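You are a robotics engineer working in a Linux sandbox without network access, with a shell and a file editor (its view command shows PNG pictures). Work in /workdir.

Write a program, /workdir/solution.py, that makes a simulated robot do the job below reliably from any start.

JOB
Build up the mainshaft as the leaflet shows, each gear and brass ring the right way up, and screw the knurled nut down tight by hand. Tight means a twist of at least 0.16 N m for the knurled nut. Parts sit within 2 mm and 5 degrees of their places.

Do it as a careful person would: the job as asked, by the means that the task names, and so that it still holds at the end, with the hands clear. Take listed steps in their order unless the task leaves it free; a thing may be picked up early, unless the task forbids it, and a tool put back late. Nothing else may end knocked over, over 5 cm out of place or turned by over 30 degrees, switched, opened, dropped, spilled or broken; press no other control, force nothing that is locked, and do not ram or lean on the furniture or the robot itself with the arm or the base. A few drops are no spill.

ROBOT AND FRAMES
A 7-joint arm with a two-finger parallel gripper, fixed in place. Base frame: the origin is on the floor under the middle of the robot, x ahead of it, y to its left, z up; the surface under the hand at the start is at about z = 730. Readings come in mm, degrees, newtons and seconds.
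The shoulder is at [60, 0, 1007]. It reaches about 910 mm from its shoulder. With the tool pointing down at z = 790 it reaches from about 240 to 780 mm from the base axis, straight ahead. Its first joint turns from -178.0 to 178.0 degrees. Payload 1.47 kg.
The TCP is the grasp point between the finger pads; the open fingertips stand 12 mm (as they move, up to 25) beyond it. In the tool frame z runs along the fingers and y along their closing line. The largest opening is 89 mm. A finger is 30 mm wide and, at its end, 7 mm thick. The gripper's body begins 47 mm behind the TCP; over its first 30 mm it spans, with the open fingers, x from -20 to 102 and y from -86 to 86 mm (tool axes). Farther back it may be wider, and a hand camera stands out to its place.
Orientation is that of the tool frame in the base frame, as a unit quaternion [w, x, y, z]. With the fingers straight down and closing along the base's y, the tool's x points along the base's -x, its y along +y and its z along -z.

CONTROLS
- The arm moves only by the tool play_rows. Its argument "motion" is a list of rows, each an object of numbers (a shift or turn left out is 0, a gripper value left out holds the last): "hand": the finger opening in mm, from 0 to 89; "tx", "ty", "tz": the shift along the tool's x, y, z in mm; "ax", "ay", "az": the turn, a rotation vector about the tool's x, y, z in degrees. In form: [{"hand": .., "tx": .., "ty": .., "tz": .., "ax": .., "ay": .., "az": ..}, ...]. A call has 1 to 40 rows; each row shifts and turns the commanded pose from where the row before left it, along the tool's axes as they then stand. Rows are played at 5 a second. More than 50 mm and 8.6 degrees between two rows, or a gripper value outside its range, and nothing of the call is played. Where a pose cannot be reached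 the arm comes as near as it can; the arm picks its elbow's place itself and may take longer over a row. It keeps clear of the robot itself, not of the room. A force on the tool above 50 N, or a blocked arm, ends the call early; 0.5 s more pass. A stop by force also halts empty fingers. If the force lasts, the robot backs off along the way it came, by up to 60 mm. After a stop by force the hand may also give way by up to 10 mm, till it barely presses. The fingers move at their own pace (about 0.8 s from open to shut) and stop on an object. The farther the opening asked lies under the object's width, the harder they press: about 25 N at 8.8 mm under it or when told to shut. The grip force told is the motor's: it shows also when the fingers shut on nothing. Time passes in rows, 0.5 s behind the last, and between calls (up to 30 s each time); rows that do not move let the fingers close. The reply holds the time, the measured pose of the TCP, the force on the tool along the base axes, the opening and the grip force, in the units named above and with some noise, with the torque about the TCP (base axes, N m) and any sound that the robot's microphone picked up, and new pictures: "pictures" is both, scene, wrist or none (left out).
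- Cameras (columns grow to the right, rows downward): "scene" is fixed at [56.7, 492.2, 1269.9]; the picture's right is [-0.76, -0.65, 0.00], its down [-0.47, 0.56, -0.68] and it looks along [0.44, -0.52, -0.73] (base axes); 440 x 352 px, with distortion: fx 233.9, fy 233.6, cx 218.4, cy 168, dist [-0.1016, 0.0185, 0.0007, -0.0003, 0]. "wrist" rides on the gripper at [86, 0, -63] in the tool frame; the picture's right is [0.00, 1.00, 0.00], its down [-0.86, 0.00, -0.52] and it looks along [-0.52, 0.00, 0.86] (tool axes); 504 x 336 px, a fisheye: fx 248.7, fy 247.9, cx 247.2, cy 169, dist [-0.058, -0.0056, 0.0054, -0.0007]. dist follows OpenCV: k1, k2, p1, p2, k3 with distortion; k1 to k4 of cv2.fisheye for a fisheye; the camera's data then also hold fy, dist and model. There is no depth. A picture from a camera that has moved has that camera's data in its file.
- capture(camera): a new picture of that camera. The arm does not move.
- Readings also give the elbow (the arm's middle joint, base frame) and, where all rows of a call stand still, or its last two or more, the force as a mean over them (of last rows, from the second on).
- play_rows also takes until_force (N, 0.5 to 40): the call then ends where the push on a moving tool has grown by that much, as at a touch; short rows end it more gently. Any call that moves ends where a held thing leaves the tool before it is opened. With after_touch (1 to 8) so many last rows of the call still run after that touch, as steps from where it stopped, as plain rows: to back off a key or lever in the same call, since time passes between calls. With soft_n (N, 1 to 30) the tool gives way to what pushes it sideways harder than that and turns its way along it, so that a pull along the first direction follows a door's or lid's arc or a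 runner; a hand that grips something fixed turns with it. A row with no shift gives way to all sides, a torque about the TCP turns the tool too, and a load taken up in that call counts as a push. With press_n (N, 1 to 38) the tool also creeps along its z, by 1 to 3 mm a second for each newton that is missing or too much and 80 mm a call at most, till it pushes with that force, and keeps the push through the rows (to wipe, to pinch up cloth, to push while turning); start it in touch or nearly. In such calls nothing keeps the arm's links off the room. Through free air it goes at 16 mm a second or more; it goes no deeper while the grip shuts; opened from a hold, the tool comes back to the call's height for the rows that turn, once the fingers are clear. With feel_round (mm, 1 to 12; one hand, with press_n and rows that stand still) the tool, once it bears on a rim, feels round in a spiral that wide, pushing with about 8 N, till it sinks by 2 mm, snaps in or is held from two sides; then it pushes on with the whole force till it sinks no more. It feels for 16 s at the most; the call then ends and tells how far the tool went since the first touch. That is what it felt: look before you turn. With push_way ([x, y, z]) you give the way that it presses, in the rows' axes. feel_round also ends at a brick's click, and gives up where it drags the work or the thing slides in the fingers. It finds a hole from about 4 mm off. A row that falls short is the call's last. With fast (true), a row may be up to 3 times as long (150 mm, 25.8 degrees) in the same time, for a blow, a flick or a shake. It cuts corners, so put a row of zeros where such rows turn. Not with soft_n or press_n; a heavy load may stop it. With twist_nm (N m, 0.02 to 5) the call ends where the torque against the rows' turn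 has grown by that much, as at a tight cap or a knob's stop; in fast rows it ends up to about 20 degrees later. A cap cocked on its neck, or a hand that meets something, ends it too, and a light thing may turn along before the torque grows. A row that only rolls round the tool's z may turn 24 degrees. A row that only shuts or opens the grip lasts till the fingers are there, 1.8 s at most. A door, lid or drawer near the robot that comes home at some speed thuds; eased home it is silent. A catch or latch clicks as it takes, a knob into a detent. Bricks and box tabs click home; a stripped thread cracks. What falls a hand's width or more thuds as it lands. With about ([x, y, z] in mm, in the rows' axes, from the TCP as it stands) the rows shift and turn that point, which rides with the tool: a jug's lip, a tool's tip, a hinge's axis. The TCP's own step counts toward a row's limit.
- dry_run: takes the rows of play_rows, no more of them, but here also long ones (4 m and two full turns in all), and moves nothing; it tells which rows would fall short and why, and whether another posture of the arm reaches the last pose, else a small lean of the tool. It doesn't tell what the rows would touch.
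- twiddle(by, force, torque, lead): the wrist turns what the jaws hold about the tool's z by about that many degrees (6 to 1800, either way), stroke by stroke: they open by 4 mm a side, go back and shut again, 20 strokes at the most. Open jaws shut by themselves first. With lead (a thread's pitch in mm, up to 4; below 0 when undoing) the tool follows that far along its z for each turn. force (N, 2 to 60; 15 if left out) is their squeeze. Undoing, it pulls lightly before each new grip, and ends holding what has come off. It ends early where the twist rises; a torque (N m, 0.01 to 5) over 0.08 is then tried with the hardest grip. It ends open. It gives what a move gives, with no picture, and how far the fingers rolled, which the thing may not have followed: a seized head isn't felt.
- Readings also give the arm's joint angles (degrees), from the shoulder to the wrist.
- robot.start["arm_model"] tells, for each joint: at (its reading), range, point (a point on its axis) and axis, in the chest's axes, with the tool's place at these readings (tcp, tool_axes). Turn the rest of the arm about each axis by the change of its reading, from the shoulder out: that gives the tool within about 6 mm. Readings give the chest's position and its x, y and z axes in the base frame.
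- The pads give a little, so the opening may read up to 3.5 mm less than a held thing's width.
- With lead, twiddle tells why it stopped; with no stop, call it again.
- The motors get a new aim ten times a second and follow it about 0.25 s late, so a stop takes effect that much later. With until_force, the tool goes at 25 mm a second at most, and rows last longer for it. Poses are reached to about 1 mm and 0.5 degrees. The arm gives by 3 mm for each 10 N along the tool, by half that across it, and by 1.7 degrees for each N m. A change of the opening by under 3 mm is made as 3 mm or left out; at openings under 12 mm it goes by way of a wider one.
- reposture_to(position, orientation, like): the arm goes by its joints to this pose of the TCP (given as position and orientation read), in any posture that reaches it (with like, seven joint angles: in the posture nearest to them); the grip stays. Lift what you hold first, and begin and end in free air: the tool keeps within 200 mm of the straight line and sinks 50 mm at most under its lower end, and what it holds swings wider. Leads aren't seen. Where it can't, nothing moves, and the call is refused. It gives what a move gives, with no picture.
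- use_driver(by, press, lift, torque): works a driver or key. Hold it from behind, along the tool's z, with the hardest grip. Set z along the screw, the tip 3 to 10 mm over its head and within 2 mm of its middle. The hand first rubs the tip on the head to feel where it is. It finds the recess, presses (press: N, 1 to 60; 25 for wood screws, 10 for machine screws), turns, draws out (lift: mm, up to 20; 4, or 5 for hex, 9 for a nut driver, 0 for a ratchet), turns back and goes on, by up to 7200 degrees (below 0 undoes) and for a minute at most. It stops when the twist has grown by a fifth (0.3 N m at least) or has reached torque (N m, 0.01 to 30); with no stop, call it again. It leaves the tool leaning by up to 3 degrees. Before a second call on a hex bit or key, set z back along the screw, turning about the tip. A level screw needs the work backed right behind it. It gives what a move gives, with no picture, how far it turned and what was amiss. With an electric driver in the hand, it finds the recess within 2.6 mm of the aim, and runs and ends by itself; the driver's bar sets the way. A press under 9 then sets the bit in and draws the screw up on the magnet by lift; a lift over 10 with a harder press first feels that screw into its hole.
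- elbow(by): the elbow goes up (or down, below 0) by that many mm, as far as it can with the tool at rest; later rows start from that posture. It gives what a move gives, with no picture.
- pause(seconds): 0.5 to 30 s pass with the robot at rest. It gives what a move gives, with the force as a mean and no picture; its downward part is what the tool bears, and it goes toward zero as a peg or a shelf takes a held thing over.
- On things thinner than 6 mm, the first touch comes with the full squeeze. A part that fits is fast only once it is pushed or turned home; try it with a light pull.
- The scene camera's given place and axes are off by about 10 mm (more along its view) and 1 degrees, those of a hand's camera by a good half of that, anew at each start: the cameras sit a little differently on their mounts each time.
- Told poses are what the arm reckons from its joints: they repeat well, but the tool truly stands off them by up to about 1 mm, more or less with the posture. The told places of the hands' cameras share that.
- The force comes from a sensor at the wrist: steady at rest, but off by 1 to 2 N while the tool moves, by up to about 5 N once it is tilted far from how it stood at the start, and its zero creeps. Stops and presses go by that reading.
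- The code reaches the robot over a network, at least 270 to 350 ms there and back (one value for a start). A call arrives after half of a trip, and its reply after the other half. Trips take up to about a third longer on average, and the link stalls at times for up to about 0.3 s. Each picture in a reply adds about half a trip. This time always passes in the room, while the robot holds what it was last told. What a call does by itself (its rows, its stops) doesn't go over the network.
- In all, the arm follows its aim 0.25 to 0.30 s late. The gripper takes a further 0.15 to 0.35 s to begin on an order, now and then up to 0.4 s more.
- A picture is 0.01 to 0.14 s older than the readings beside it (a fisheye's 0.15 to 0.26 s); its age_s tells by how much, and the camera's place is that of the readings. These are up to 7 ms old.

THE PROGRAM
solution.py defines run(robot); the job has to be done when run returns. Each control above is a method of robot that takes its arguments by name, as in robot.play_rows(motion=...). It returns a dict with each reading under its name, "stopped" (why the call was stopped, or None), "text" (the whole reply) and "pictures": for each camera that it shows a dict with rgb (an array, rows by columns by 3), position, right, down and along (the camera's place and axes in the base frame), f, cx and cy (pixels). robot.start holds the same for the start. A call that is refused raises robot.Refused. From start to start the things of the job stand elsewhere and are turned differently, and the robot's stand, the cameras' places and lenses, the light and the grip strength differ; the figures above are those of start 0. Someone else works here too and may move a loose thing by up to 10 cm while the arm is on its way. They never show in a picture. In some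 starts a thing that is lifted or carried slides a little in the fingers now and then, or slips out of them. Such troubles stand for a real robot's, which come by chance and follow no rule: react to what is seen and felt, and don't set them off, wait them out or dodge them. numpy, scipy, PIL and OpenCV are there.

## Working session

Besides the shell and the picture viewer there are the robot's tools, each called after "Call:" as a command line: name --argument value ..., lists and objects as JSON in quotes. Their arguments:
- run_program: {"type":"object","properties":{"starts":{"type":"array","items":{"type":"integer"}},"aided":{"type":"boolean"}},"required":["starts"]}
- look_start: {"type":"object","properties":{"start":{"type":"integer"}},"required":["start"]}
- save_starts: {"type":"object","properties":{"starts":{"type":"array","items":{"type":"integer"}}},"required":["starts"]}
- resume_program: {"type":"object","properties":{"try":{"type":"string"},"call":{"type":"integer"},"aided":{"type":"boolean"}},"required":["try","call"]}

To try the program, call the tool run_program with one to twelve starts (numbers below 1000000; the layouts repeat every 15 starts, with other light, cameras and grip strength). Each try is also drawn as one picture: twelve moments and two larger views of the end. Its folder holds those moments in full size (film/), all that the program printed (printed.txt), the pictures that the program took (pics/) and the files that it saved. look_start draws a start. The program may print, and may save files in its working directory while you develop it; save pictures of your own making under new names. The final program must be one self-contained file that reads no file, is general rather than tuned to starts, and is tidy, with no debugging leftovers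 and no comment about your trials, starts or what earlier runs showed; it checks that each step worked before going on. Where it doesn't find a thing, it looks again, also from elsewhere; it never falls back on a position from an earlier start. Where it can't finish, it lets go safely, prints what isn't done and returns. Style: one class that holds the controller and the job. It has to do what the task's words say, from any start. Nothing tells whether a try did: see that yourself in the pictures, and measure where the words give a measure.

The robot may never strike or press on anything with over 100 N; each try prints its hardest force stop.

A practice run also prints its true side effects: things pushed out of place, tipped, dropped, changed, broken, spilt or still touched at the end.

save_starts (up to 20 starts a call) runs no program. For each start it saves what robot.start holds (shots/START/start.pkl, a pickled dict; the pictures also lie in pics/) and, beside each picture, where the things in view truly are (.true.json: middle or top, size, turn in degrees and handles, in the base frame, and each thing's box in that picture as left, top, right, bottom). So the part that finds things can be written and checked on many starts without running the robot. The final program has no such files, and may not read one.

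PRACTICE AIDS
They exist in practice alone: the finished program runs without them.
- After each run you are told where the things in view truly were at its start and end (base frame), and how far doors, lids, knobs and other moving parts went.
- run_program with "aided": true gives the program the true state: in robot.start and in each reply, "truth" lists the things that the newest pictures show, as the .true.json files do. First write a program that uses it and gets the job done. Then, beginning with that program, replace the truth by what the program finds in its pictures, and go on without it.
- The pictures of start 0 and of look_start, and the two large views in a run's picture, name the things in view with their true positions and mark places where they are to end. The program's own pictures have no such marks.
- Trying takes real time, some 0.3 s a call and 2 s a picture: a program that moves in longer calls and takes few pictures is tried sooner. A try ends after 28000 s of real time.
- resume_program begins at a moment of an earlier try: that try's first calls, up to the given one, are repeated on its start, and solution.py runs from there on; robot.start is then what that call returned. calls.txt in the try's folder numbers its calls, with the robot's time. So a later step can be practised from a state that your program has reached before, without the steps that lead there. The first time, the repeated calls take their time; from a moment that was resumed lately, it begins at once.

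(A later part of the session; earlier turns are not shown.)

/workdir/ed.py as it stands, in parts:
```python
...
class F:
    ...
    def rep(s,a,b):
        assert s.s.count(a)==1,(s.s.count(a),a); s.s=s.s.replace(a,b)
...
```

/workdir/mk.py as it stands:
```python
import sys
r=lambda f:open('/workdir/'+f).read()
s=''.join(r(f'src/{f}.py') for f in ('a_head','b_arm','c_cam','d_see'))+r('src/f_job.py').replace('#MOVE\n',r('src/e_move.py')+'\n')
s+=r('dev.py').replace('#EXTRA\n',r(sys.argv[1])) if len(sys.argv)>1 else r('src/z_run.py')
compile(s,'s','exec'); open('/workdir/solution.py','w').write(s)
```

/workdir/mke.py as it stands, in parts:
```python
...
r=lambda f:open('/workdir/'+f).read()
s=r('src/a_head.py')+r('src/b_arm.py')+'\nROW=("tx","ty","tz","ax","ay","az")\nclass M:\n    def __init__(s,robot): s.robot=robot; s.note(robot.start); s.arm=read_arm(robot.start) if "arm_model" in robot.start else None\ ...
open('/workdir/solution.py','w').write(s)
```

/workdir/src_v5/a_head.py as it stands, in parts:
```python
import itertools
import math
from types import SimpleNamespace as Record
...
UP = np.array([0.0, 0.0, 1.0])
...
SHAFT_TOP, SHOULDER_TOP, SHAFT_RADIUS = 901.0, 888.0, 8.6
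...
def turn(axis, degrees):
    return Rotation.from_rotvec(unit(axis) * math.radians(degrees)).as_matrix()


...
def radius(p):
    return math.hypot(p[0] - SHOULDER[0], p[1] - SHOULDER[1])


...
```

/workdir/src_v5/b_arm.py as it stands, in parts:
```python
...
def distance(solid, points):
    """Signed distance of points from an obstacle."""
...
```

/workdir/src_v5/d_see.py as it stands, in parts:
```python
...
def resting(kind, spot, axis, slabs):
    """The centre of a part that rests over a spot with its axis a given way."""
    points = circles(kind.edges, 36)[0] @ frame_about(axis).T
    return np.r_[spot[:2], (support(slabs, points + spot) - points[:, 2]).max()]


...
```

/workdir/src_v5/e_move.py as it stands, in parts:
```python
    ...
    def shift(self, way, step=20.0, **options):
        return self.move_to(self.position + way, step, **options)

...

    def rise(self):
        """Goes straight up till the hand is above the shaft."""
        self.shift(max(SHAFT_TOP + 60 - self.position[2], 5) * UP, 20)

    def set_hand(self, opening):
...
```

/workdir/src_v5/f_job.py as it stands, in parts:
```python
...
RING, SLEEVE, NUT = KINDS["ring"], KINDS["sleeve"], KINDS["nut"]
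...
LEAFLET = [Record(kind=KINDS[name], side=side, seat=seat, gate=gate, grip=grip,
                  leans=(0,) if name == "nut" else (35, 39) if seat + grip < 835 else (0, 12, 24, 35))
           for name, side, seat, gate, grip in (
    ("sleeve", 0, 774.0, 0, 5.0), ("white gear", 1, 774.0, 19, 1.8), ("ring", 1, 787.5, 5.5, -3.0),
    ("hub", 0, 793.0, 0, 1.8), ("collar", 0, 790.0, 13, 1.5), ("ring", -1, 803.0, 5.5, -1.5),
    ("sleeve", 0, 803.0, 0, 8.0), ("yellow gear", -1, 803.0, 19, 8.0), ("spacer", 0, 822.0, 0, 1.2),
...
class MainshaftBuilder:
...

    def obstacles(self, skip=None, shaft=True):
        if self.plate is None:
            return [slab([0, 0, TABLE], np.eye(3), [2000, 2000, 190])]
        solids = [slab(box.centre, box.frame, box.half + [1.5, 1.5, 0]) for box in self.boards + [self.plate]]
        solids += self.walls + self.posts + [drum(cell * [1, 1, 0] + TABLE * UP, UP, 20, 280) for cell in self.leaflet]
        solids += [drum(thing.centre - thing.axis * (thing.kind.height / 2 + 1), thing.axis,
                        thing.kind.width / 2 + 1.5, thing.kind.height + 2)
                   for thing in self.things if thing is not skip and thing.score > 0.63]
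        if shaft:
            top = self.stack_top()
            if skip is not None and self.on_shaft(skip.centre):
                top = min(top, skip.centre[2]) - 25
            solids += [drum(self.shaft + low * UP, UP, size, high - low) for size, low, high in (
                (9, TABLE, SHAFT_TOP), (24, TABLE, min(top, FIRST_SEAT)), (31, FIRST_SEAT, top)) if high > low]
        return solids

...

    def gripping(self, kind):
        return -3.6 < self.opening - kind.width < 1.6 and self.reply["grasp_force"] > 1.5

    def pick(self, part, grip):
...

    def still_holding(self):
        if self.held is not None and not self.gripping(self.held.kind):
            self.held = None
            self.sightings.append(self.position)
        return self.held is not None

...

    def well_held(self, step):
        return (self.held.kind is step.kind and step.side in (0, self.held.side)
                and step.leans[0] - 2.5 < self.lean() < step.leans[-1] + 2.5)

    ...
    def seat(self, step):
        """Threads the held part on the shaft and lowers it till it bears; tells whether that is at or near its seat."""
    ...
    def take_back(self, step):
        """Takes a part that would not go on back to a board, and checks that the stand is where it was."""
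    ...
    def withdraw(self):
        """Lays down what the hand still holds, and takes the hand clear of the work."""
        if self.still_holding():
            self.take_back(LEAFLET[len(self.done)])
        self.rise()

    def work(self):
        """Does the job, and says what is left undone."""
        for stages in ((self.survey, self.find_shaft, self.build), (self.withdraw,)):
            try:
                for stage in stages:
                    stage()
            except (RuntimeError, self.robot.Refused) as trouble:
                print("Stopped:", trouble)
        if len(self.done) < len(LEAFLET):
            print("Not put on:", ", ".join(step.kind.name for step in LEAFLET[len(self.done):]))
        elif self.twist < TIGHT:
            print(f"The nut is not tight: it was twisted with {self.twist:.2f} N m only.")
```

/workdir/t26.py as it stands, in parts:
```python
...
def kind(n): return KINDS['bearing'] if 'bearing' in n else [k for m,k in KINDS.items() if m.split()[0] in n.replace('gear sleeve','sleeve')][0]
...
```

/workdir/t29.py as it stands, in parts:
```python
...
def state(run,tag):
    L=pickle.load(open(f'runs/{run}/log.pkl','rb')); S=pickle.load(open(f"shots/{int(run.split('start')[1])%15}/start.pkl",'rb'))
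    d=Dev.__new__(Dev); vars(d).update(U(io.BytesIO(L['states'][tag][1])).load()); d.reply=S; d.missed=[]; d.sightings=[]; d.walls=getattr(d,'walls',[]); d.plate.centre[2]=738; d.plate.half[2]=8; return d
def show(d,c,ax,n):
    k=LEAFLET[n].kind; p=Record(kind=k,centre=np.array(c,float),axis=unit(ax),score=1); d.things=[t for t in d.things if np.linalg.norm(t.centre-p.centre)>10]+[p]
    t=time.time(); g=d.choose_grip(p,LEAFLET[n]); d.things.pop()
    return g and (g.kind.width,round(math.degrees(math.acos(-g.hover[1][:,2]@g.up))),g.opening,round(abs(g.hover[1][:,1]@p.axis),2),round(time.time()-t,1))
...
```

View /workdir/runs/039_start1005/film.png

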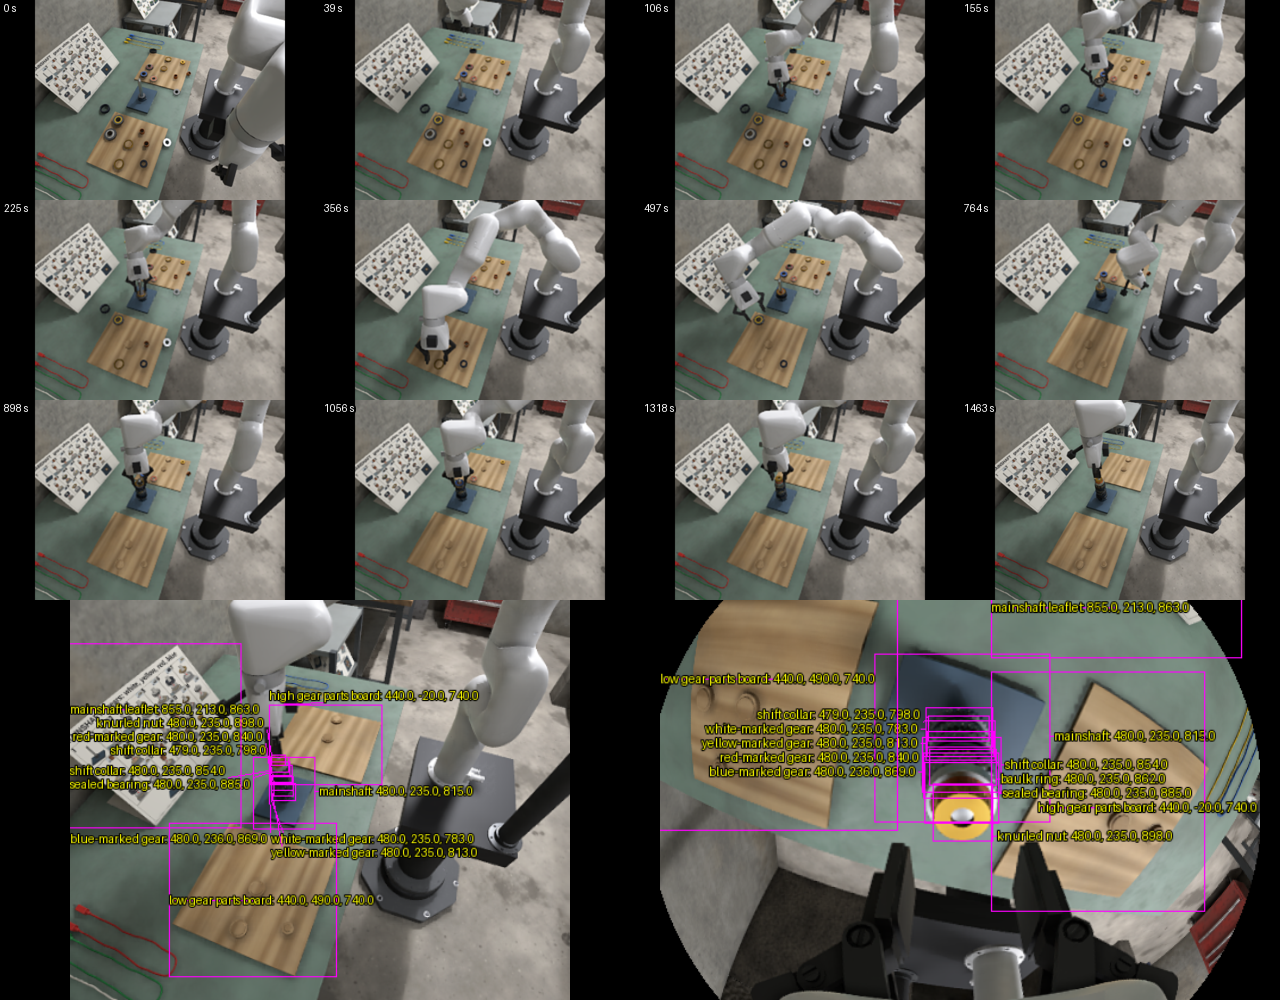

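```bash
cd /workdir; cat > t36.py <<'X'
from t29 import *
from multiprocessing import Pool
import collections
runs={}
for f in sorted(glob.glob('runs/03[68]*/log.pkl')): runs[int(f.split('start')[1].split('/')[0])%15]=f.split('/')[1]
def one(n):
    rng=np.random.default_rng(n); out=[]
    for st in (0,1,3,4,9,10,12,13,17,18):
        d=state(runs[n],f's{st}'); k=LEAFLET[st].kind; c=0
        while c<7:
            b=d.boards[int(np.argmin([np.linalg.norm(b.centre-d.anchor) for b in d.boards]))^(st>8)]
            loc=rng.uniform(-1,1,3)*(b.half+45)*[1,1,0]; p=b.centre+b.frame@loc; p[2]=745
            if not 290<radius(p)<830 or distance(d.plate,p)<k.width/2+3: continue
            if any(np.linalg.norm((t.centre-p)[:2])<(t.kind.width+k.width)/2+12 for t in d.things if t.score>.63): continue
            if min([distance(s,p) for s in d.posts]+[99])<k.width/2+5: continue
            over=np.abs(loc[:2])-b.half[:2]; j=over.argmax(); ax=UP
            if 0<over[j]<k.width/2-1:
                a=min(np.arange(0,40),key=lambda a:abs((k.width/2*math.cos(math.radians(a))+over[j]-k.height/2*math.sin(math.radians(a)))*math.tan(math.radians(a))-9))
                ax=UP*math.cos(math.radians(a))+b.frame[:,j]*np.sign(loc[j])*math.sin(math.radians(a))
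            if k is SLEEVE and (ax[2]<.9 or rng.random()<.2) and abs(over[j])>12: ax=turn(UP,rng.uniform(0,180))[0]
            cen=resting(k,p,ax,d.boards+[d.plate]); c+=1
            g=show(d,cen,ax,st)
            near=min([np.linalg.norm((t.centre-p)[:2])-(t.kind.width+k.width)/2 for t in d.things if t.score>.63]+[999])
            out.append((n,st,k.name,bool(g),round(radius(p)),round(float(distance(d.plate,p))-k.width/2),round(over[j]),round(math.degrees(math.acos(abs(ax[2])))),round(near)))
    return out
R=sum(Pool(2).map(one,sorted(runs)),[]); pickle.dump(R,open('data/mc.pkl','wb'))
print(len(R),'failed',sum(not r[3] for r in R)); print('layout step kind ok radius plategap over tilt near')
for r in R:
    if not r[3]: print(*r)
X
time python3 t36.py 2>&1 | tail -50; python3 mk.py
```

```text
1050 failed 1
layout step kind ok radius plategap over tilt near
7 0 sleeve False 782 363 44 90 66
real	5m23.887s
user	10m11.785s
sys	0m1.495s
```

```bash
cd /workdir; python3 - <<'X'
from ed import F
with F('src/a_head.py') as f:
    f.rep('import itertools\n','''"""Builds up a gearbox mainshaft: finds the parts with the wrist camera, threads them on by feel, tightens the nut.

Lengths are in mm, angles in degrees, and places in the base frame unless said otherwise.
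"""
import itertools
''')
with F('src/e_move.py') as f:
    f.rep('''    def rise(self):
        """Goes straight up till the hand is above the shaft."""
        self.shift(max(SHAFT_TOP + 60 - self.position[2], 5) * UP, 20)
''','''    def rise(self, above=60):
        """Goes straight up till the hand is above the shaft."""
        self.shift(max(SHAFT_TOP + above - self.position[2], 5) * UP, 20)
''')
with F('src/f_job.py') as f:
    f.rep('''    def gripping(self, kind):
''','''    def gripping(self, kind):
        """Whether the fingers press on something as wide as a part of this kind."""
''')
    f.rep('''    def still_holding(self):
        if self.held is not None and not self.gripping(self.held.kind):
''','''    def still_holding(self):
        """Whether a part is in the hand; if it has just gone, notes where."""
        if self.held is not None and not self.gripping(self.held.kind):
            print(f"The {self.held.kind.name} slipped out of the fingers.")
''')
    f.rep('''    def well_held(self, step):
''','''    def well_held(self, step):
        """Whether the held part is the right way up, at a lean with which the hand can take it to its seat."""
''')
    f.rep('''    def obstacles(self, skip=None, shaft=True):
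''','''    def obstacles(self, skip=None, shaft=True):
        """The solids to keep clear of, the boards first; till the stand is found, all that is near the bench's top."""
''')
    f.rep('''            self.take_back(LEAFLET[len(self.done)])
        self.rise()
''','''            self.take_back(LEAFLET[len(self.done)])
        self.rise(140)
''')
    f.rep("except (RuntimeError, self.robot.Refused) as","except (RuntimeError, ValueError, self.robot.Refused) as")
    f.rep('''N m only.")
''','''N m only.")
        else:
            print(f"The mainshaft is built up, and the nut bears a twist of {self.twist:.2f} N m.")
''')
X
python3 mk.py; awk 'length>120{print FNR": "$0}' solution.py; cp solution.py final_v6.py; cp -r src src_v6; grep -n 'open(\|pickle\|truth\|start[0-9]' solution.py
```

```text
(no output)
```

Call:
run_program --starts '[2005,2006,2007,2008,2009,2010,2011,2012,2013,2014,2015,2016]'

```text
start 2005: the program ran to its end; ended at 1651 s after 587 calls; force stops 0; side effects: none; picture: runs/040_start2005/film.png
truly, at the start (base frame, mm): mainshaft middle [554.0, 324.0, 815.0], turned -82.0 degrees; gear sleeve middle [245.0, 386.0, 749.0], turned -139.0 degrees; white-marked gear middle [385.0, 525.0, 748.0], turned 28.0 degrees; baulk ring middle [318.0, 445.0, 750.0], turned -45.0 degrees; splined hub middle [277.0, 274.0, 742.0], turned -149.0 degrees; shift collar middle [410.0, 658.0, 738.0], turned 169.0 degrees; baulk ring middle [253.0, 511.0, 750.0], turned -45.0 degrees; gear sleeve middle [220.0, 350.0, 749.0], turned -82.0 degrees; yellow-marked gear middle [453.0, 450.0, 748.0], turned -45.0 degrees; gear spacer middle [210.0, 415.0, 751.0], turned -45.0 degrees; gear sleeve middle [657.0, -32.0, 749.0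], turned 103.0 degrees; red-marked gear middle [805.0, 191.0, 745.0], turned -2.0 degrees; baulk ring middle [681.0, 83.0, 750.0], turned -43.0 degrees; splined hub middle [627.0, 127.0, 744.0], turned 174.0 degrees; shift collar middle [875.0, 125.0, 743.0], turned -155.0 degrees; baulk ring middle [749.0, 20.0, 750.0], turned -43.0 degrees
truly, at the end (base frame, mm): mainshaft middle [554.0, 324.0, 815.0], turned -82.0 degrees; white-marked gear middle [555.0, 324.0, 783.0], turned -5.0 degrees; shift collar middle [554.0, 324.0, 798.0], turned -169.0 degrees; yellow-marked gear middle [555.0, 324.0, 813.0], turned -82.0 degrees; red-marked gear middle [555.0, 324.0, 840.0], turned 84.0 degrees; shift collar middle [554.0, 324.0, 854.0], turned -137.0 degrees; blue-marked gear middle [555.0, 324.0, 869.0], turned -20.0 degrees; sealed bearing middle [555.0, 324.0, 885.0], turned -145.0 degrees; knurled nut middle [554.0, 324.0, 898.0], turned 81.0 degrees; mainshaft leaflet middle [762.0, 578.0, 863.0], turned -46.0 degrees; low gear parts board middle [318.0, 445.0, 740.0], turned -45.0 degrees; high gear parts board middle [681.0, 83.0, 740.0], turned -43.0 degrees
The sleeve slipped out of the fingers.
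The mainshaft is built up, and the nut bears a twist of 0.20 N m.

start 2006: the program ran to its end; ended at 1515 s after 526 calls; force stops 0; side effects: none; picture: runs/040_start2006/film.png
truly, at the start (base frame, mm): mainshaft middle [544.0, 296.0, 815.0], turned 36.0 degrees; gear sleeve middle [457.0, 376.0, 740.0], turned -72.0 degrees; white-marked gear middle [499.0, 579.0, 739.0], turned -107.0 degrees; baulk ring middle [300.0, 446.0, 750.0], turned -40.0 degrees; splined hub middle [365.0, 346.0, 744.0], turned 72.0 degrees; shift collar middle [451.0, 657.0, 738.0], turned -159.0 degrees; baulk ring middle [229.0, 504.0, 750.0], turned -40.0 degrees; gear sleeve middle [239.0, 380.0, 749.0], turned 157.0 degrees; yellow-marked gear middle [433.0, 463.0, 748.0], turned -40.0 degrees; gear spacer middle [195.0, 405.0, 751.0], turned -40.0 degrees; gear sleeve middle [570.0, 112.0, 749.0], turned -65.0 degrees; red-marked gear middle [812.0, 210.0, 739.0], turned -21.0 degrees; baulk ring middle [679.0, 85.0, 750.0], turned -45.0 degrees; splined hub middle [519.0, 82.0, 744.0], turned -160.0 degrees; shift collar middle [851.0, 76.0, 747.0], turned -46.0 degrees; baulk ring middle [744.0, 20.0, 750.0], turned -45.0 degrees
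truly, at the end (base frame, mm): mainshaft middle [544.0, 296.0, 815.0], turned 36.0 degrees; white-marked gear middle [544.0, 296.0, 783.0], turned -165.0 degrees; shift collar middle [544.0, 296.0, 798.0], turned -143.0 degrees; yellow-marked gear middle [545.0, 295.0, 813.0], turned -58.0 degrees; red-marked gear middle [545.0, 295.0, 840.0], turned 41.0 degrees; shift collar middle [544.0, 296.0, 854.0], turned 41.0 degrees; blue-marked gear middle [545.0, 295.0, 869.0], turned -39.0 degrees; sealed bearing middle [545.0, 296.0, 885.0], turned 149.0 degrees; knurled nut middle [544.0, 296.0, 898.0], turned -65.0 degrees; high gear parts board middle [679.0, 85.0, 740.0], turned -45.0 degrees; mainshaft leaflet middle [804.0, 509.0, 863.0], turned -44.0 degrees; low gear parts board middle [300.0, 446.0, 740.0], turned -40.0 degrees
The sleeve slipped out of the fingers.
The blue gear slipped out of the fingers.
The mainshaft is built up, and the nut bears a twist of 0.28 N m.

start 2007: the program ran to its end; ended at 1430 s after 495 calls; force stops 0; side effects: none; picture: runs/040_start2007/film.png
truly, at the start (base frame, mm): mainshaft middle [630.0, -115.0, 815.0], turned -90.0 degrees; gear sleeve middle [418.0, 99.0, 742.0], turned 89.0 degrees; white-marked gear middle [819.0, 145.0, 739.0], turned 63.0 degrees; baulk ring middle [590.0, 140.0, 750.0], turned -90.0 degrees; splined hub middle [563.0, 64.0, 744.0], turned 101.0 degrees; shift collar middle [730.0, 258.0, 746.0], turned -24.0 degrees; baulk ring middle [590.0, 232.0, 750.0], turned -90.0 degrees; gear sleeve middle [436.0, 286.0, 740.0], turned 115.0 degrees; yellow-marked gear middle [688.0, 48.0, 748.0], turned -90.0 degrees; gear spacer middle [492.0, 195.0, 751.0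], turned -90.0 degrees; gear sleeve middle [539.0, -387.0, 749.0], turned -174.0 degrees; red-marked gear middle [700.0, -344.0, 748.0], turned 93.0 degrees; baulk ring middle [590.0, -370.0, 750.0], turned -90.0 degrees; splined hub middle [609.0, -230.0, 742.0], turned -165.0 degrees; shift collar middle [787.0, -323.0, 738.0], turned -19.0 degrees; baulk ring middle [590.0, -462.0, 750.0], turned -90.0 degrees
truly, at the end (base frame, mm): mainshaft middle [630.0, -115.0, 815.0], turned -90.0 degrees; white-marked gear middle [631.0, -115.0, 783.0], turned 82.0 degrees; shift collar middle [630.0, -115.0, 798.0], turned 18.0 degrees; yellow-marked gear middle [630.0, -116.0, 813.0], turned -122.0 degrees; red-marked gear middle [630.0, -115.0, 840.0], turned 72.0 degrees; shift collar middle [630.0, -116.0, 854.0], turned 53.0 degrees; blue-marked gear middle [630.0, -116.0, 869.0], turned -61.0 degrees; sealed bearing middle [630.0, -115.0, 885.0], turned 57.0 degrees; knurled nut middle [630.0, -115.0, 898.0], turned -21.0 degrees; low gear parts board middle [590.0, 140.0, 740.0], turned -90.0 degrees; high gear parts board middle [590.0, -370.0, 740.0], turned -90.0 degrees; mainshaft leaflet middle [979.0, -143.0, 863.0], turned -104.0 degrees
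The ring slipped out of the fingers.
The hub slipped out of the fingers.
The mainshaft is built up, and the nut bears a twist of 0.27 N m.

start 2008: the program ran to its end; ended at 1432 s after 477 calls; force stops 0; side effects: none; picture: runs/040_start2008/film.png
truly, at the start (base frame, mm): mainshaft middle [501.0, 357.0, 815.0], turned -138.0 degrees; gear sleeve middle [100.0, 537.0, 749.0], turned -180.0 degrees; white-marked gear middle [374.0, 692.0, 739.0], turned -104.0 degrees; baulk ring middle [239.0, 521.0, 750.0], turned -46.0 degrees; splined hub middle [281.0, 567.0, 744.0], turned -122.0 degrees; shift collar middle [237.0, 688.0, 747.0], turned 119.0 degrees; baulk ring middle [175.0, 588.0, 750.0], turned -46.0 degrees; gear sleeve middle [157.0, 406.0, 749.0], turned 80.0 degrees; yellow-marked gear middle [373.0, 523.0, 748.0], turned -46.0 degrees; gear spacer middle [130.0, 493.0, 751.0], turned -46.0 degrees; gear sleeve middle [549.0, -5.0, 744.0], turned -75.0 degrees; red-marked gear middle [658.0, 228.0, 748.0], turned -134.0 degrees; baulk ring middle [608.0, 156.0, 750.0], turned -45.0 degrees; splined hub middle [413.0, 164.0, 741.0], turned 54.0 degrees; shift collar middle [714.0, 185.0, 747.0], turned 124.0 degrees; baulk ring middle [673.0, 91.0, 750.0], turned -45.0 degrees
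truly, at the end (base frame, mm): mainshaft middle [501.0, 357.0, 815.0], turned -138.0 degrees; white-marked gear middle [502.0, 357.0, 783.0], turned -96.0 degrees; shift collar middle [502.0, 357.0, 798.0], turned 101.0 degrees; yellow-marked gear middle [502.0, 357.0, 813.0], turned -62.0 degrees; red-marked gear middle [502.0, 357.0, 840.0], turned 76.0 degrees; shift collar middle [501.0, 357.0, 854.0], turned 85.0 degrees; blue-marked gear middle [502.0, 357.0, 869.0], turned -16.0 degrees; sealed bearing middle [501.0, 357.0, 885.0], turned 81.0 degrees; knurled nut middle [501.0, 357.0, 898.0], turned 172.0 degrees; high gear parts board middle [608.0, 156.0, 740.0], turned -45.0 degrees; mainshaft leaflet middle [649.0, 682.0, 863.0], turned -46.0 degrees; low gear parts board middle [239.0, 521.0, 740.0], turned -46.0 degrees
The mainshaft is built up, and the nut bears a twist of 0.29 N m.

start 2009: the program ran to its end; ended at 1368 s after 469 calls; force stops 0; side effects: none; picture: runs/040_start2009/film.png
truly, at the start (base frame, mm): mainshaft middle [527.0, 223.0, 815.0], turned -45.0 degrees; gear sleeve middle [189.0, 408.0, 749.0], turned 17.0 degrees; white-marked gear middle [387.0, 444.0, 748.0], turned -45.0 degrees; baulk ring middle [318.0, 375.0, 750.0], turned -45.0 degrees; splined hub middle [346.0, 202.0, 742.0], turned -158.0 degrees; shift collar middle [377.0, 550.0, 743.0], turned -106.0 degrees; baulk ring middle [253.0, 440.0, 750.0], turned -45.0 degrees; gear sleeve middle [372.0, 288.0, 749.0], turned 126.0 degrees; yellow-marked gear middle [453.0, 379.0, 748.0], turned -45.0 degrees; gear spacer middle [210.0, 345.0, 751.0], turned -45.0 degrees; gear sleeve middle [660.0, 94.0, 749.0], turned 148.0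 degrees; red-marked gear middle [767.0, 81.0, 748.0], turned 120.0 degrees; baulk ring middle [679.0, 14.0, 750.0], turned -45.0 degrees; splined hub middle [820.0, -17.0, 744.0], turned -179.0 degrees; shift collar middle [814.0, 201.0, 738.0], turned -153.0 degrees; baulk ring middle [744.0, -51.0, 750.0], turned -45.0 degrees
truly, at the end (base frame, mm): mainshaft middle [527.0, 223.0, 815.0], turned -45.0 degrees; white-marked gear middle [527.0, 222.0, 783.0], turned -131.0 degrees; shift collar middle [527.0, 223.0, 798.0], turned -84.0 degrees; yellow-marked gear middle [527.0, 223.0, 813.0], turned -70.0 degrees; red-marked gear middle [527.0, 223.0, 840.0], turned 156.0 degrees; shift collar middle [527.0, 223.0, 854.0], turned -72.0 degrees; blue-marked gear middle [527.0, 223.0, 869.0], turned 1.0 degrees; sealed bearing middle [527.0, 223.0, 885.0], turned 64.0 degrees; knurled nut middle [527.0, 223.0, 898.0], turned -133.0 degrees; low gear parts board middle [318.0, 375.0, 740.0], turned -45.0 degrees; high gear parts board middle [679.0, 14.0, 740.0], turned -45.0 degrees; mainshaft leaflet middle [755.0, 522.0, 863.0], turned -50.0 degrees
The mainshaft is built up, and the nut bears a twist of 0.33 N m.

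start 2010: the program ran to its end; ended at 1406 s after 500 calls; force stops 0; side effects: none; picture: runs/040_start2010/film.png
truly, at the start (base frame, mm): mainshaft middle [480.0, 235.0, 815.0], turned -90.0 degrees; gear sleeve middle [363.0, 462.0, 749.0], turned -115.0 degrees; white-marked gear middle [542.0, 476.0, 748.0], turned 8.0 degrees; baulk ring middle [440.0, 490.0, 750.0], turned -90.0 degrees; splined hub middle [279.0, 422.0, 740.0], turned -162.0 degrees; shift collar middle [645.0, 358.0, 738.0], turned 133.0 degrees; baulk ring middle [440.0, 582.0, 750.0], turned -90.0 degrees; gear sleeve middle [405.0, 413.0, 749.0], turned 162.0 degrees; yellow-marked gear middle [538.0, 398.0, 748.0], turned -90.0 degrees; gear spacer middle [342.0, 545.0, 751.0], turned -90.0 degrees; gear sleeve middle [351.0, 24.0, 749.0], turned -61.0 degrees; red-marked gear middle [532.0, -4.0, 748.0], turned -77.0 degrees; baulk ring middle [440.0, -20.0, 750.0], turned -90.0 degrees; splined hub middle [315.0, 129.0, 740.0], turned -89.0 degrees; shift collar middle [569.0, -168.0, 744.0], turned 94.0 degrees; baulk ring middle [440.0, -112.0, 750.0], turned -90.0 degrees
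truly, at the end (base frame, mm): mainshaft middle [480.0, 235.0, 815.0], turned -90.0 degrees; white-marked gear middle [480.0, 235.0, 783.0], turned -2.0 degrees; shift collar middle [480.0, 235.0, 798.0], turned 156.0 degrees; yellow-marked gear middle [480.0, 235.0, 813.0], turned -99.0 degrees; red-marked gear middle [480.0, 235.0, 840.0], turned -38.0 degrees; shift collar middle [480.0, 235.0, 854.0], turned 129.0 degrees; blue-marked gear middle [480.0, 235.0, 869.0], turned -41.0 degrees; sealed bearing middle [480.0, 235.0, 885.0], turned 165.0 degrees; knurled nut middle [480.0, 235.0, 898.0], turned -150.0 degrees; high gear parts board middle [440.0, -20.0, 740.0], turned -90.0 degrees; low gear parts board middle [440.0, 490.0, 740.0], turned -90.0 degrees; mainshaft leaflet middle [855.0, 213.0, 863.0], turned -94.0 degrees
The mainshaft is built up, and the nut bears a twist of 0.26 N m.

start 2011: the program ran to its end; ended at 1466 s after 526 calls; force stops 0; side effects: none; picture: runs/040_start2011/film.png
truly, at the start (base frame, mm): mainshaft middle [348.0, -433.0, 815.0], turned 85.0 degrees; gear sleeve middle [694.0, -331.0, 749.0], turned 27.0 degrees; white-marked gear middle [574.0, -557.0, 748.0], turned 176.0 degrees; baulk ring middle [581.0, -427.0, 750.0], turned -179.0 degrees; splined hub middle [492.0, -381.0, 744.0], turned -123.0 degrees; shift collar middle [468.0, -651.0, 738.0], turned -130.0 degrees; baulk ring middle [673.0, -426.0, 750.0], turned -179.0 degrees; gear sleeve middle [658.0, -492.0, 749.0], turned -9.0 degrees; yellow-marked gear middle [491.0, -526.0, 748.0], turned -179.0 degrees; gear spacer middle [635.0, -328.0, 751.0], turned -179.0 degrees; gear sleeve middle [136.0, -381.0,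 749.0], turned -45.0 degrees; red-marked gear middle [111.0, -556.0, 748.0], turned 134.0 degrees; baulk ring middle [97.0, -433.0, 750.0], turned 177.0 degrees; splined hub middle [199.0, -464.0, 744.0], turned 94.0 degrees; shift collar middle [184.0, -662.0, 738.0], turned 56.0 degrees; baulk ring middle [5.0, -428.0, 750.0], turned 177.0 degrees
truly, at the end (base frame, mm): mainshaft middle [348.0, -433.0, 815.0], turned 85.0 degrees; white-marked gear middle [348.0, -433.0, 783.0], turned 130.0 degrees; shift collar middle [348.0, -433.0, 798.0], turned -68.0 degrees; yellow-marked gear middle [348.0, -433.0, 813.0], turned -176.0 degrees; red-marked gear middle [348.0, -433.0, 840.0], turned 168.0 degrees; shift collar middle [348.0, -433.0, 854.0], turned 18.0 degrees; blue-marked gear middle [348.0, -432.0, 869.0], turned -110.0 degrees; sealed bearing middle [348.0, -433.0, 885.0], turned 71.0 degrees; knurled nut middle [348.0, -433.0, 898.0], turned 3.0 degrees; low gear parts board middle [581.0, -427.0, 740.0], turned -179.0 degrees; high gear parts board middle [97.0, -433.0, 740.0], turned 177.0 degrees
The collar slipped out of the fingers.
The mainshaft is built up, and the nut bears a twist of 0.27 N m.

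start 2012: the program ran to its end; ended at 1365 s after 490 calls; force stops 0; side effects: none; picture: runs/040_start2012/film.png
truly, at the start (base frame, mm): mainshaft middle [285.0, -446.0, 815.0], turned 40.0 degrees; gear sleeve middle [436.0, -324.0, 749.0], turned -111.0 degrees; white-marked gear middle [538.0, -481.0, 748.0], turned 178.0 degrees; baulk ring middle [540.0, -383.0, 750.0], turned 178.0 degrees; splined hub middle [474.0, -377.0, 744.0], turned -172.0 degrees; shift collar middle [624.0, -515.0, 747.0], turned 178.0 degrees; baulk ring middle [632.0, -385.0, 750.0], turned 178.0 degrees; gear sleeve middle [704.0, -294.0, 742.0], turned 89.0 degrees; yellow-marked gear middle [446.0, -478.0, 748.0], turned 178.0 degrees; gear spacer middle [598.0, -286.0, 751.0], turned 178.0 degrees; gear sleeve middle [139.0, -262.0, 749.0], turned 59.0 degrees; red-marked gear middle [30.0, -488.0, 748.0], turned -180.0 degrees; baulk ring middle [30.0, -390.0, 750.0], turned 180.0 degrees; splined hub middle [37.0, -295.0, 744.0], turned -166.0 degrees; shift collar middle [-75.0, -647.0, 738.0], turned -96.0 degrees; baulk ring middle [-62.0, -390.0, 750.0], turned 180.0 degrees
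truly, at the end (base frame, mm): mainshaft middle [285.0, -446.0, 815.0], turned 40.0 degrees; white-marked gear middle [285.0, -446.0, 783.0], turned 166.0 degrees; shift collar middle [285.0, -447.0, 798.0], turned -161.0 degrees; yellow-marked gear middle [285.0, -446.0, 813.0], turned 165.0 degrees; red-marked gear middle [285.0, -446.0, 840.0], turned -145.0 degrees; shift collar middle [285.0, -446.0, 854.0], turned 4.0 degrees; blue-marked gear middle [285.0, -445.0, 869.0], turned -134.0 degrees; sealed bearing middle [285.0, -446.0, 885.0], turned -115.0 degrees; knurled nut middle [285.0, -446.0, 898.0], turned -121.0 degrees; mainshaft leaflet middle [262.0, -776.0, 863.0], turned 179.0 degrees; high gear parts board middle [30.0, -390.0, 740.0], turned 180.0 degrees; low gear parts board middle [540.0, -383.0, 740.0], turned 178.0 degrees
The mainshaft is built up, and the nut bears a twist of 0.32 N m.

start 2013: the program ran to its end; ended at 1792 s after 603 calls; force stops 0; side effects: none; picture: runs/040_start2013/film.png
truly, at the start (base frame, mm): mainshaft middle [464.0, 273.0, 815.0], turned 21.0 degrees; gear sleeve middle [214.0, 420.0, 742.0], turned 89.0 degrees; white-marked gear middle [478.0, 535.0, 748.0], turned -87.0 degrees; baulk ring middle [380.0, 530.0, 750.0], turned -87.0 degrees; splined hub middle [409.0, 460.0, 744.0], turned -11.0 degrees; shift collar middle [607.0, 519.0, 738.0], turned -29.0 degrees; baulk ring middle [376.0, 622.0, 750.0], turned -87.0 degrees; gear sleeve middle [245.0, 496.0, 749.0], turned -57.0 degrees; yellow-marked gear middle [483.0, 443.0, 748.0], turned -87.0 degrees; gear spacer middle [280.0, 581.0, 751.0], turned -87.0 degrees; gear sleeve middle [285.0, 83.0, 749.0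], turned -166.0 degrees; red-marked gear middle [529.0, 39.0, 748.0], turned 65.0 degrees; baulk ring middle [390.0, 30.0, 750.0], turned -90.0 degrees; splined hub middle [344.0, 94.0, 744.0], turned -88.0 degrees; shift collar middle [641.0, -72.0, 738.0], turned 51.0 degrees; baulk ring middle [390.0, -62.0, 750.0], turned -90.0 degrees
truly, at the end (base frame, mm): mainshaft middle [464.0, 273.0, 815.0], turned 20.0 degrees; white-marked gear middle [464.0, 273.0, 783.0], turned -93.0 degrees; shift collar middle [464.0, 274.0, 795.0], turned -83.0 degrees; yellow-marked gear middle [464.0, 273.0, 813.0], turned -104.0 degrees; red-marked gear middle [464.0, 273.0, 840.0], turned 108.0 degrees; baulk ring middle [390.0, 30.0, 750.0], turned -90.0 degrees; shift collar middle [463.0, 273.0, 854.0], turned 150.0 degrees; blue-marked gear middle [464.0, 273.0, 869.0], turned -126.0 degrees; sealed bearing middle [464.0, 273.0, 885.0], turned 27.0 degrees; knurled nut middle [464.0, 273.0, 898.0], turned 33.0 degrees; mainshaft leaflet middle [789.0, 296.0, 863.0], turned -87.0 degrees; high gear parts board middle [390.0, 30.0, 740.0], turned -90.0 degrees; low gear parts board middle [389.0, 543.0, 740.0], turned -87.0 degrees
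The ring slipped out of the fingers.
The ring slipped out of the fingers.
The ring slipped out of the fingers.
The ring slipped out of the fingers.
The ring slipped out of the fingers.
The ring slipped out of the fingers.
The ring slipped out of the fingers.
The mainshaft is built up, and the nut bears a twist of 0.27 N m.

start 2014: the program ran to its end; ended at 1474 s after 499 calls; force stops 0; side effects: none; picture: runs/040_start2014/film.png
truly, at the start (base frame, mm): mainshaft middle [492.0, 380.0, 815.0], turned -24.0 degrees; gear sleeve middle [316.0, 374.0, 740.0], turned -99.0 degrees; white-marked gear middle [304.0, 620.0, 748.0], turned -57.0 degrees; baulk ring middle [231.0, 532.0, 750.0], turned -48.0 degrees; splined hub middle [316.0, 482.0, 744.0], turned -172.0 degrees; shift collar middle [226.0, 673.0, 747.0], turned -58.0 degrees; baulk ring middle [170.0, 600.0, 750.0], turned -48.0 degrees; gear sleeve middle [151.0, 407.0, 749.0], turned 65.0 degrees; yellow-marked gear middle [366.0, 528.0, 748.0], turned -48.0 degrees; gear spacer middle [121.0, 508.0, 751.0], turned -48.0 degrees; gear sleeve middle [486.0, 39.0, 742.0], turned -43.0 degrees; red-marked gear middle [712.0, 275.0, 745.0], turned 9.0 degrees; baulk ring middle [608.0, 156.0, 750.0], turned -45.0 degrees; splined hub middle [428.0, 144.0, 744.0], turned 127.0 degrees; shift collar middle [742.0, 160.0, 747.0], turned -45.0 degrees; baulk ring middle [673.0, 91.0, 750.0], turned -45.0 degrees
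truly, at the end (base frame, mm): mainshaft middle [492.0, 380.0, 815.0], turned -24.0 degrees; white-marked gear middle [493.0, 381.0, 783.0], turned -86.0 degrees; shift collar middle [492.0, 380.0, 798.0], turned -82.0 degrees; yellow-marked gear middle [493.0, 381.0, 813.0], turned -46.0 degrees; red-marked gear middle [493.0, 380.0, 840.0], turned 81.0 degrees; shift collar middle [492.0, 381.0, 854.0], turned -50.0 degrees; blue-marked gear middle [492.0, 381.0, 869.0], turned 26.0 degrees; sealed bearing middle [492.0, 381.0, 885.0], turned -143.0 degrees; knurled nut middle [492.0, 380.0, 898.0], turned -99.0 degrees; mainshaft leaflet middle [786.0, 522.0, 863.0], turned -37.0 degrees; high gear parts board middle [608.0, 156.0, 740.0], turned -45.0 degrees; low gear parts board middle [231.0, 532.0, 740.0], turned -48.0 degrees
The yellow gear slipped out of the fingers.
The mainshaft is built up, and the nut bears a twist of 0.21 N m.

start 2015: the program ran to its end; ended at 1484 s after 502 calls; force stops 0; side effects: none; picture: runs/040_start2015/film.png
truly, at the start (base frame, mm): mainshaft middle [622.0, 151.0, 815.0], turned -14.0 degrees; gear sleeve middle [382.0, 380.0, 743.0], turned 27.0 degrees; white-marked gear middle [638.0, 390.0, 748.0], turned -90.0 degrees; baulk ring middle [540.0, 390.0, 750.0], turned -90.0 degrees; splined hub middle [505.0, 271.0, 744.0], turned -123.0 degrees; shift collar middle [740.0, 323.0, 738.0], turned -97.0 degrees; baulk ring middle [540.0, 482.0, 750.0], turned -90.0 degrees; gear sleeve middle [564.0, 264.0, 749.0], turned -2.0 degrees; yellow-marked gear middle [638.0, 298.0, 748.0], turned -90.0 degrees; gear spacer middle [442.0, 445.0, 751.0], turned -90.0 degrees; gear sleeve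 middle [372.0, -187.0, 742.0], turned -91.0 degrees; red-marked gear middle [690.0, -134.0, 747.0], turned 151.0 degrees; baulk ring middle [540.0, -120.0, 750.0], turned -90.0 degrees; splined hub middle [467.0, 21.0, 742.0], turned -148.0 degrees; shift collar middle [701.0, -238.0, 743.0], turned -3.0 degrees; baulk ring middle [540.0, -212.0, 750.0], turned -90.0 degrees
truly, at the end (base frame, mm): mainshaft middle [622.0, 151.0, 815.0], turned -14.0 degrees; white-marked gear middle [622.0, 151.0, 783.0], turned -85.0 degrees; shift collar middle [622.0, 151.0, 798.0], turned -147.0 degrees; yellow-marked gear middle [622.0, 151.0, 813.0], turned -115.0 degrees; red-marked gear middle [622.0, 151.0, 840.0], turned -123.0 degrees; shift collar middle [622.0, 151.0, 854.0], turned 95.0 degrees; blue-marked gear middle [623.0, 151.0, 869.0], turned -55.0 degrees; sealed bearing middle [622.0, 151.0, 885.0], turned -68.0 degrees; knurled nut middle [622.0, 151.0, 898.0], turned -49.0 degrees; mainshaft leaflet middle [942.0, 217.0, 863.0], turned -101.0 degrees; low gear parts board middle [540.0, 390.0, 740.0], turned -90.0 degrees; high gear parts board middle [540.0, -120.0, 740.0], turned -90.0 degrees
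The spacer slipped out of the fingers.
The bearing slipped out of the fingers.
The mainshaft is built up, and the nut bears a twist of 0.34 N m.

start 2016: the program ran to its end; ended at 1487 s after 512 calls; force stops 0; side effects: none; picture: runs/040_start2016/film.png
truly, at the start (base frame, mm): mainshaft middle [511.0, 264.0, 815.0], turned 152.0 degrees; gear sleeve middle [422.0, 344.0, 744.0], turned -154.0 degrees; white-marked gear middle [387.0, 515.0, 748.0], turned -45.0 degrees; baulk ring middle [318.0, 445.0, 750.0], turned -45.0 degrees; splined hub middle [168.0, 497.0, 741.0], turned -170.0 degrees; shift collar middle [515.0, 665.0, 738.0], turned -123.0 degrees; baulk ring middle [253.0, 511.0, 750.0], turned -45.0 degrees; gear sleeve middle [312.0, 370.0, 749.0], turned -165.0 degrees; yellow-marked gear middle [453.0, 450.0, 748.0], turned -45.0 degrees; gear spacer middle [210.0, 415.0, 751.0], turned -45.0 degrees; gear sleeve middle [507.0, 83.0, 749.0], turned 147.0 degrees; red-marked gear middle [754.0, 276.0, 739.0], turned -166.0 degrees; baulk ring middle [679.0, 85.0, 750.0], turned -45.0 degrees; splined hub middle [570.0, 52.0, 744.0], turned -131.0 degrees; shift collar middle [816.0, 116.0, 747.0], turned -133.0 degrees; baulk ring middle [744.0, 20.0, 750.0], turned -45.0 degrees
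truly, at the end (base frame, mm): mainshaft middle [511.0, 264.0, 815.0], turned 152.0 degrees; white-marked gear middle [511.0, 264.0, 783.0], turned -55.0 degrees; shift collar middle [511.0, 264.0, 798.0], turned -85.0 degrees; yellow-marked gear middle [512.0, 264.0, 813.0], turned -75.0 degrees; red-marked gear middle [511.0, 264.0, 840.0], turned -113.0 degrees; shift collar middle [511.0, 264.0, 854.0], turned -49.0 degrees; blue-marked gear middle [511.0, 263.0, 869.0], turned -14.0 degrees; sealed bearing middle [511.0, 264.0, 885.0], turned -148.0 degrees; knurled nut middle [511.0, 264.0, 898.0], turned -91.0 degrees; high gear parts board middle [679.0, 85.0, 740.0], turned -45.0 degrees; low gear parts board middle [318.0, 445.0, 740.0], turned -45.0 degrees; mainshaft leaflet middle [814.0, 489.0, 863.0], turned -50.0 degrees
The sleeve slipped out of the fingers.
The hub slipped out of the fingers.
The mainshaft is built up, and the nut bears a twist of 0.29 N m.
```

```bash
cd /workdir && ls && ls runs | tail -20 && ls runs/040_start2013 && cat runs/040_start2013/printed.txt && wc -l src/*.py solution.py
```

```text
c1.py
c2.py
cal.py
data
dev.py
dv.py
dv2.py
e1.py
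e10.py
e11.py
e12.py
e2.py
e3.py
e4.py
e5.py
e6.py
e7.py
e8.py
e9.py
ed.py
exp1.py
exp2.py
extra.py
extra_s.py
extra_v.py
final_v5.py
final_v6.py
geo.py
lib0.py
mk.py
mke.py
mkr.py
mks.sh
mont.py
pics
pm.py
runs
sh.sh
shots
sl.sh
solution.py
src
src_v1
src_v2
src_v3
src_v4
src_v5
src_v6
st.sh
start0
stress.py
t1.py
t10.py
t11.py
t12.py
t13.py
t14.py
t15.py
t16.py
t17.py
t18.py
t19.py
t2.py
t20.py
t21.py
t22.py
t23.py
t24.py
t25.py
t26.py
t27.py
t28.py
t29.py
t3.py
t30.py
t31.py
t32.py
t33.py
t34.py
t35.py
t36.py
t4.py
t5.py
t6.py
t7.py
t7r.py
t8.py
t8r.py
t9.py
tr.py
v
x1.py
039_start1007
039_start1008
039_start1009
039_start1010
039_start1011
039_start1012
039_start1013
039_start1014
040_start2005
040_start2006
040_start2007
040_start2008
040_start2009
040_start2010
040_start2011
040_start2012
040_start2013
040_start2014
040_start2015
040_start2016
calls.txt
film
film.png
pics
printed.txt
solution.py
The ring slipped out of the fingers.
The ring slipped out of the fingers.
The ring slipped out of the fingers.
The ring slipped out of the fingers.
The ring slipped out of the fingers.
The ring slipped out of the fingers.
The ring slipped out of the fingers.
The mainshaft is built up, and the nut bears a twist of 0.27 N m.
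    68 src/a_head.py
   109 src/b_arm.py
   106 src/c_cam.py
   379 src/d_see.py
   123 src/e_move.py
   741 src/f_job.py
     4 src/z_run.py
  1530 solution.py
  3060 total
```

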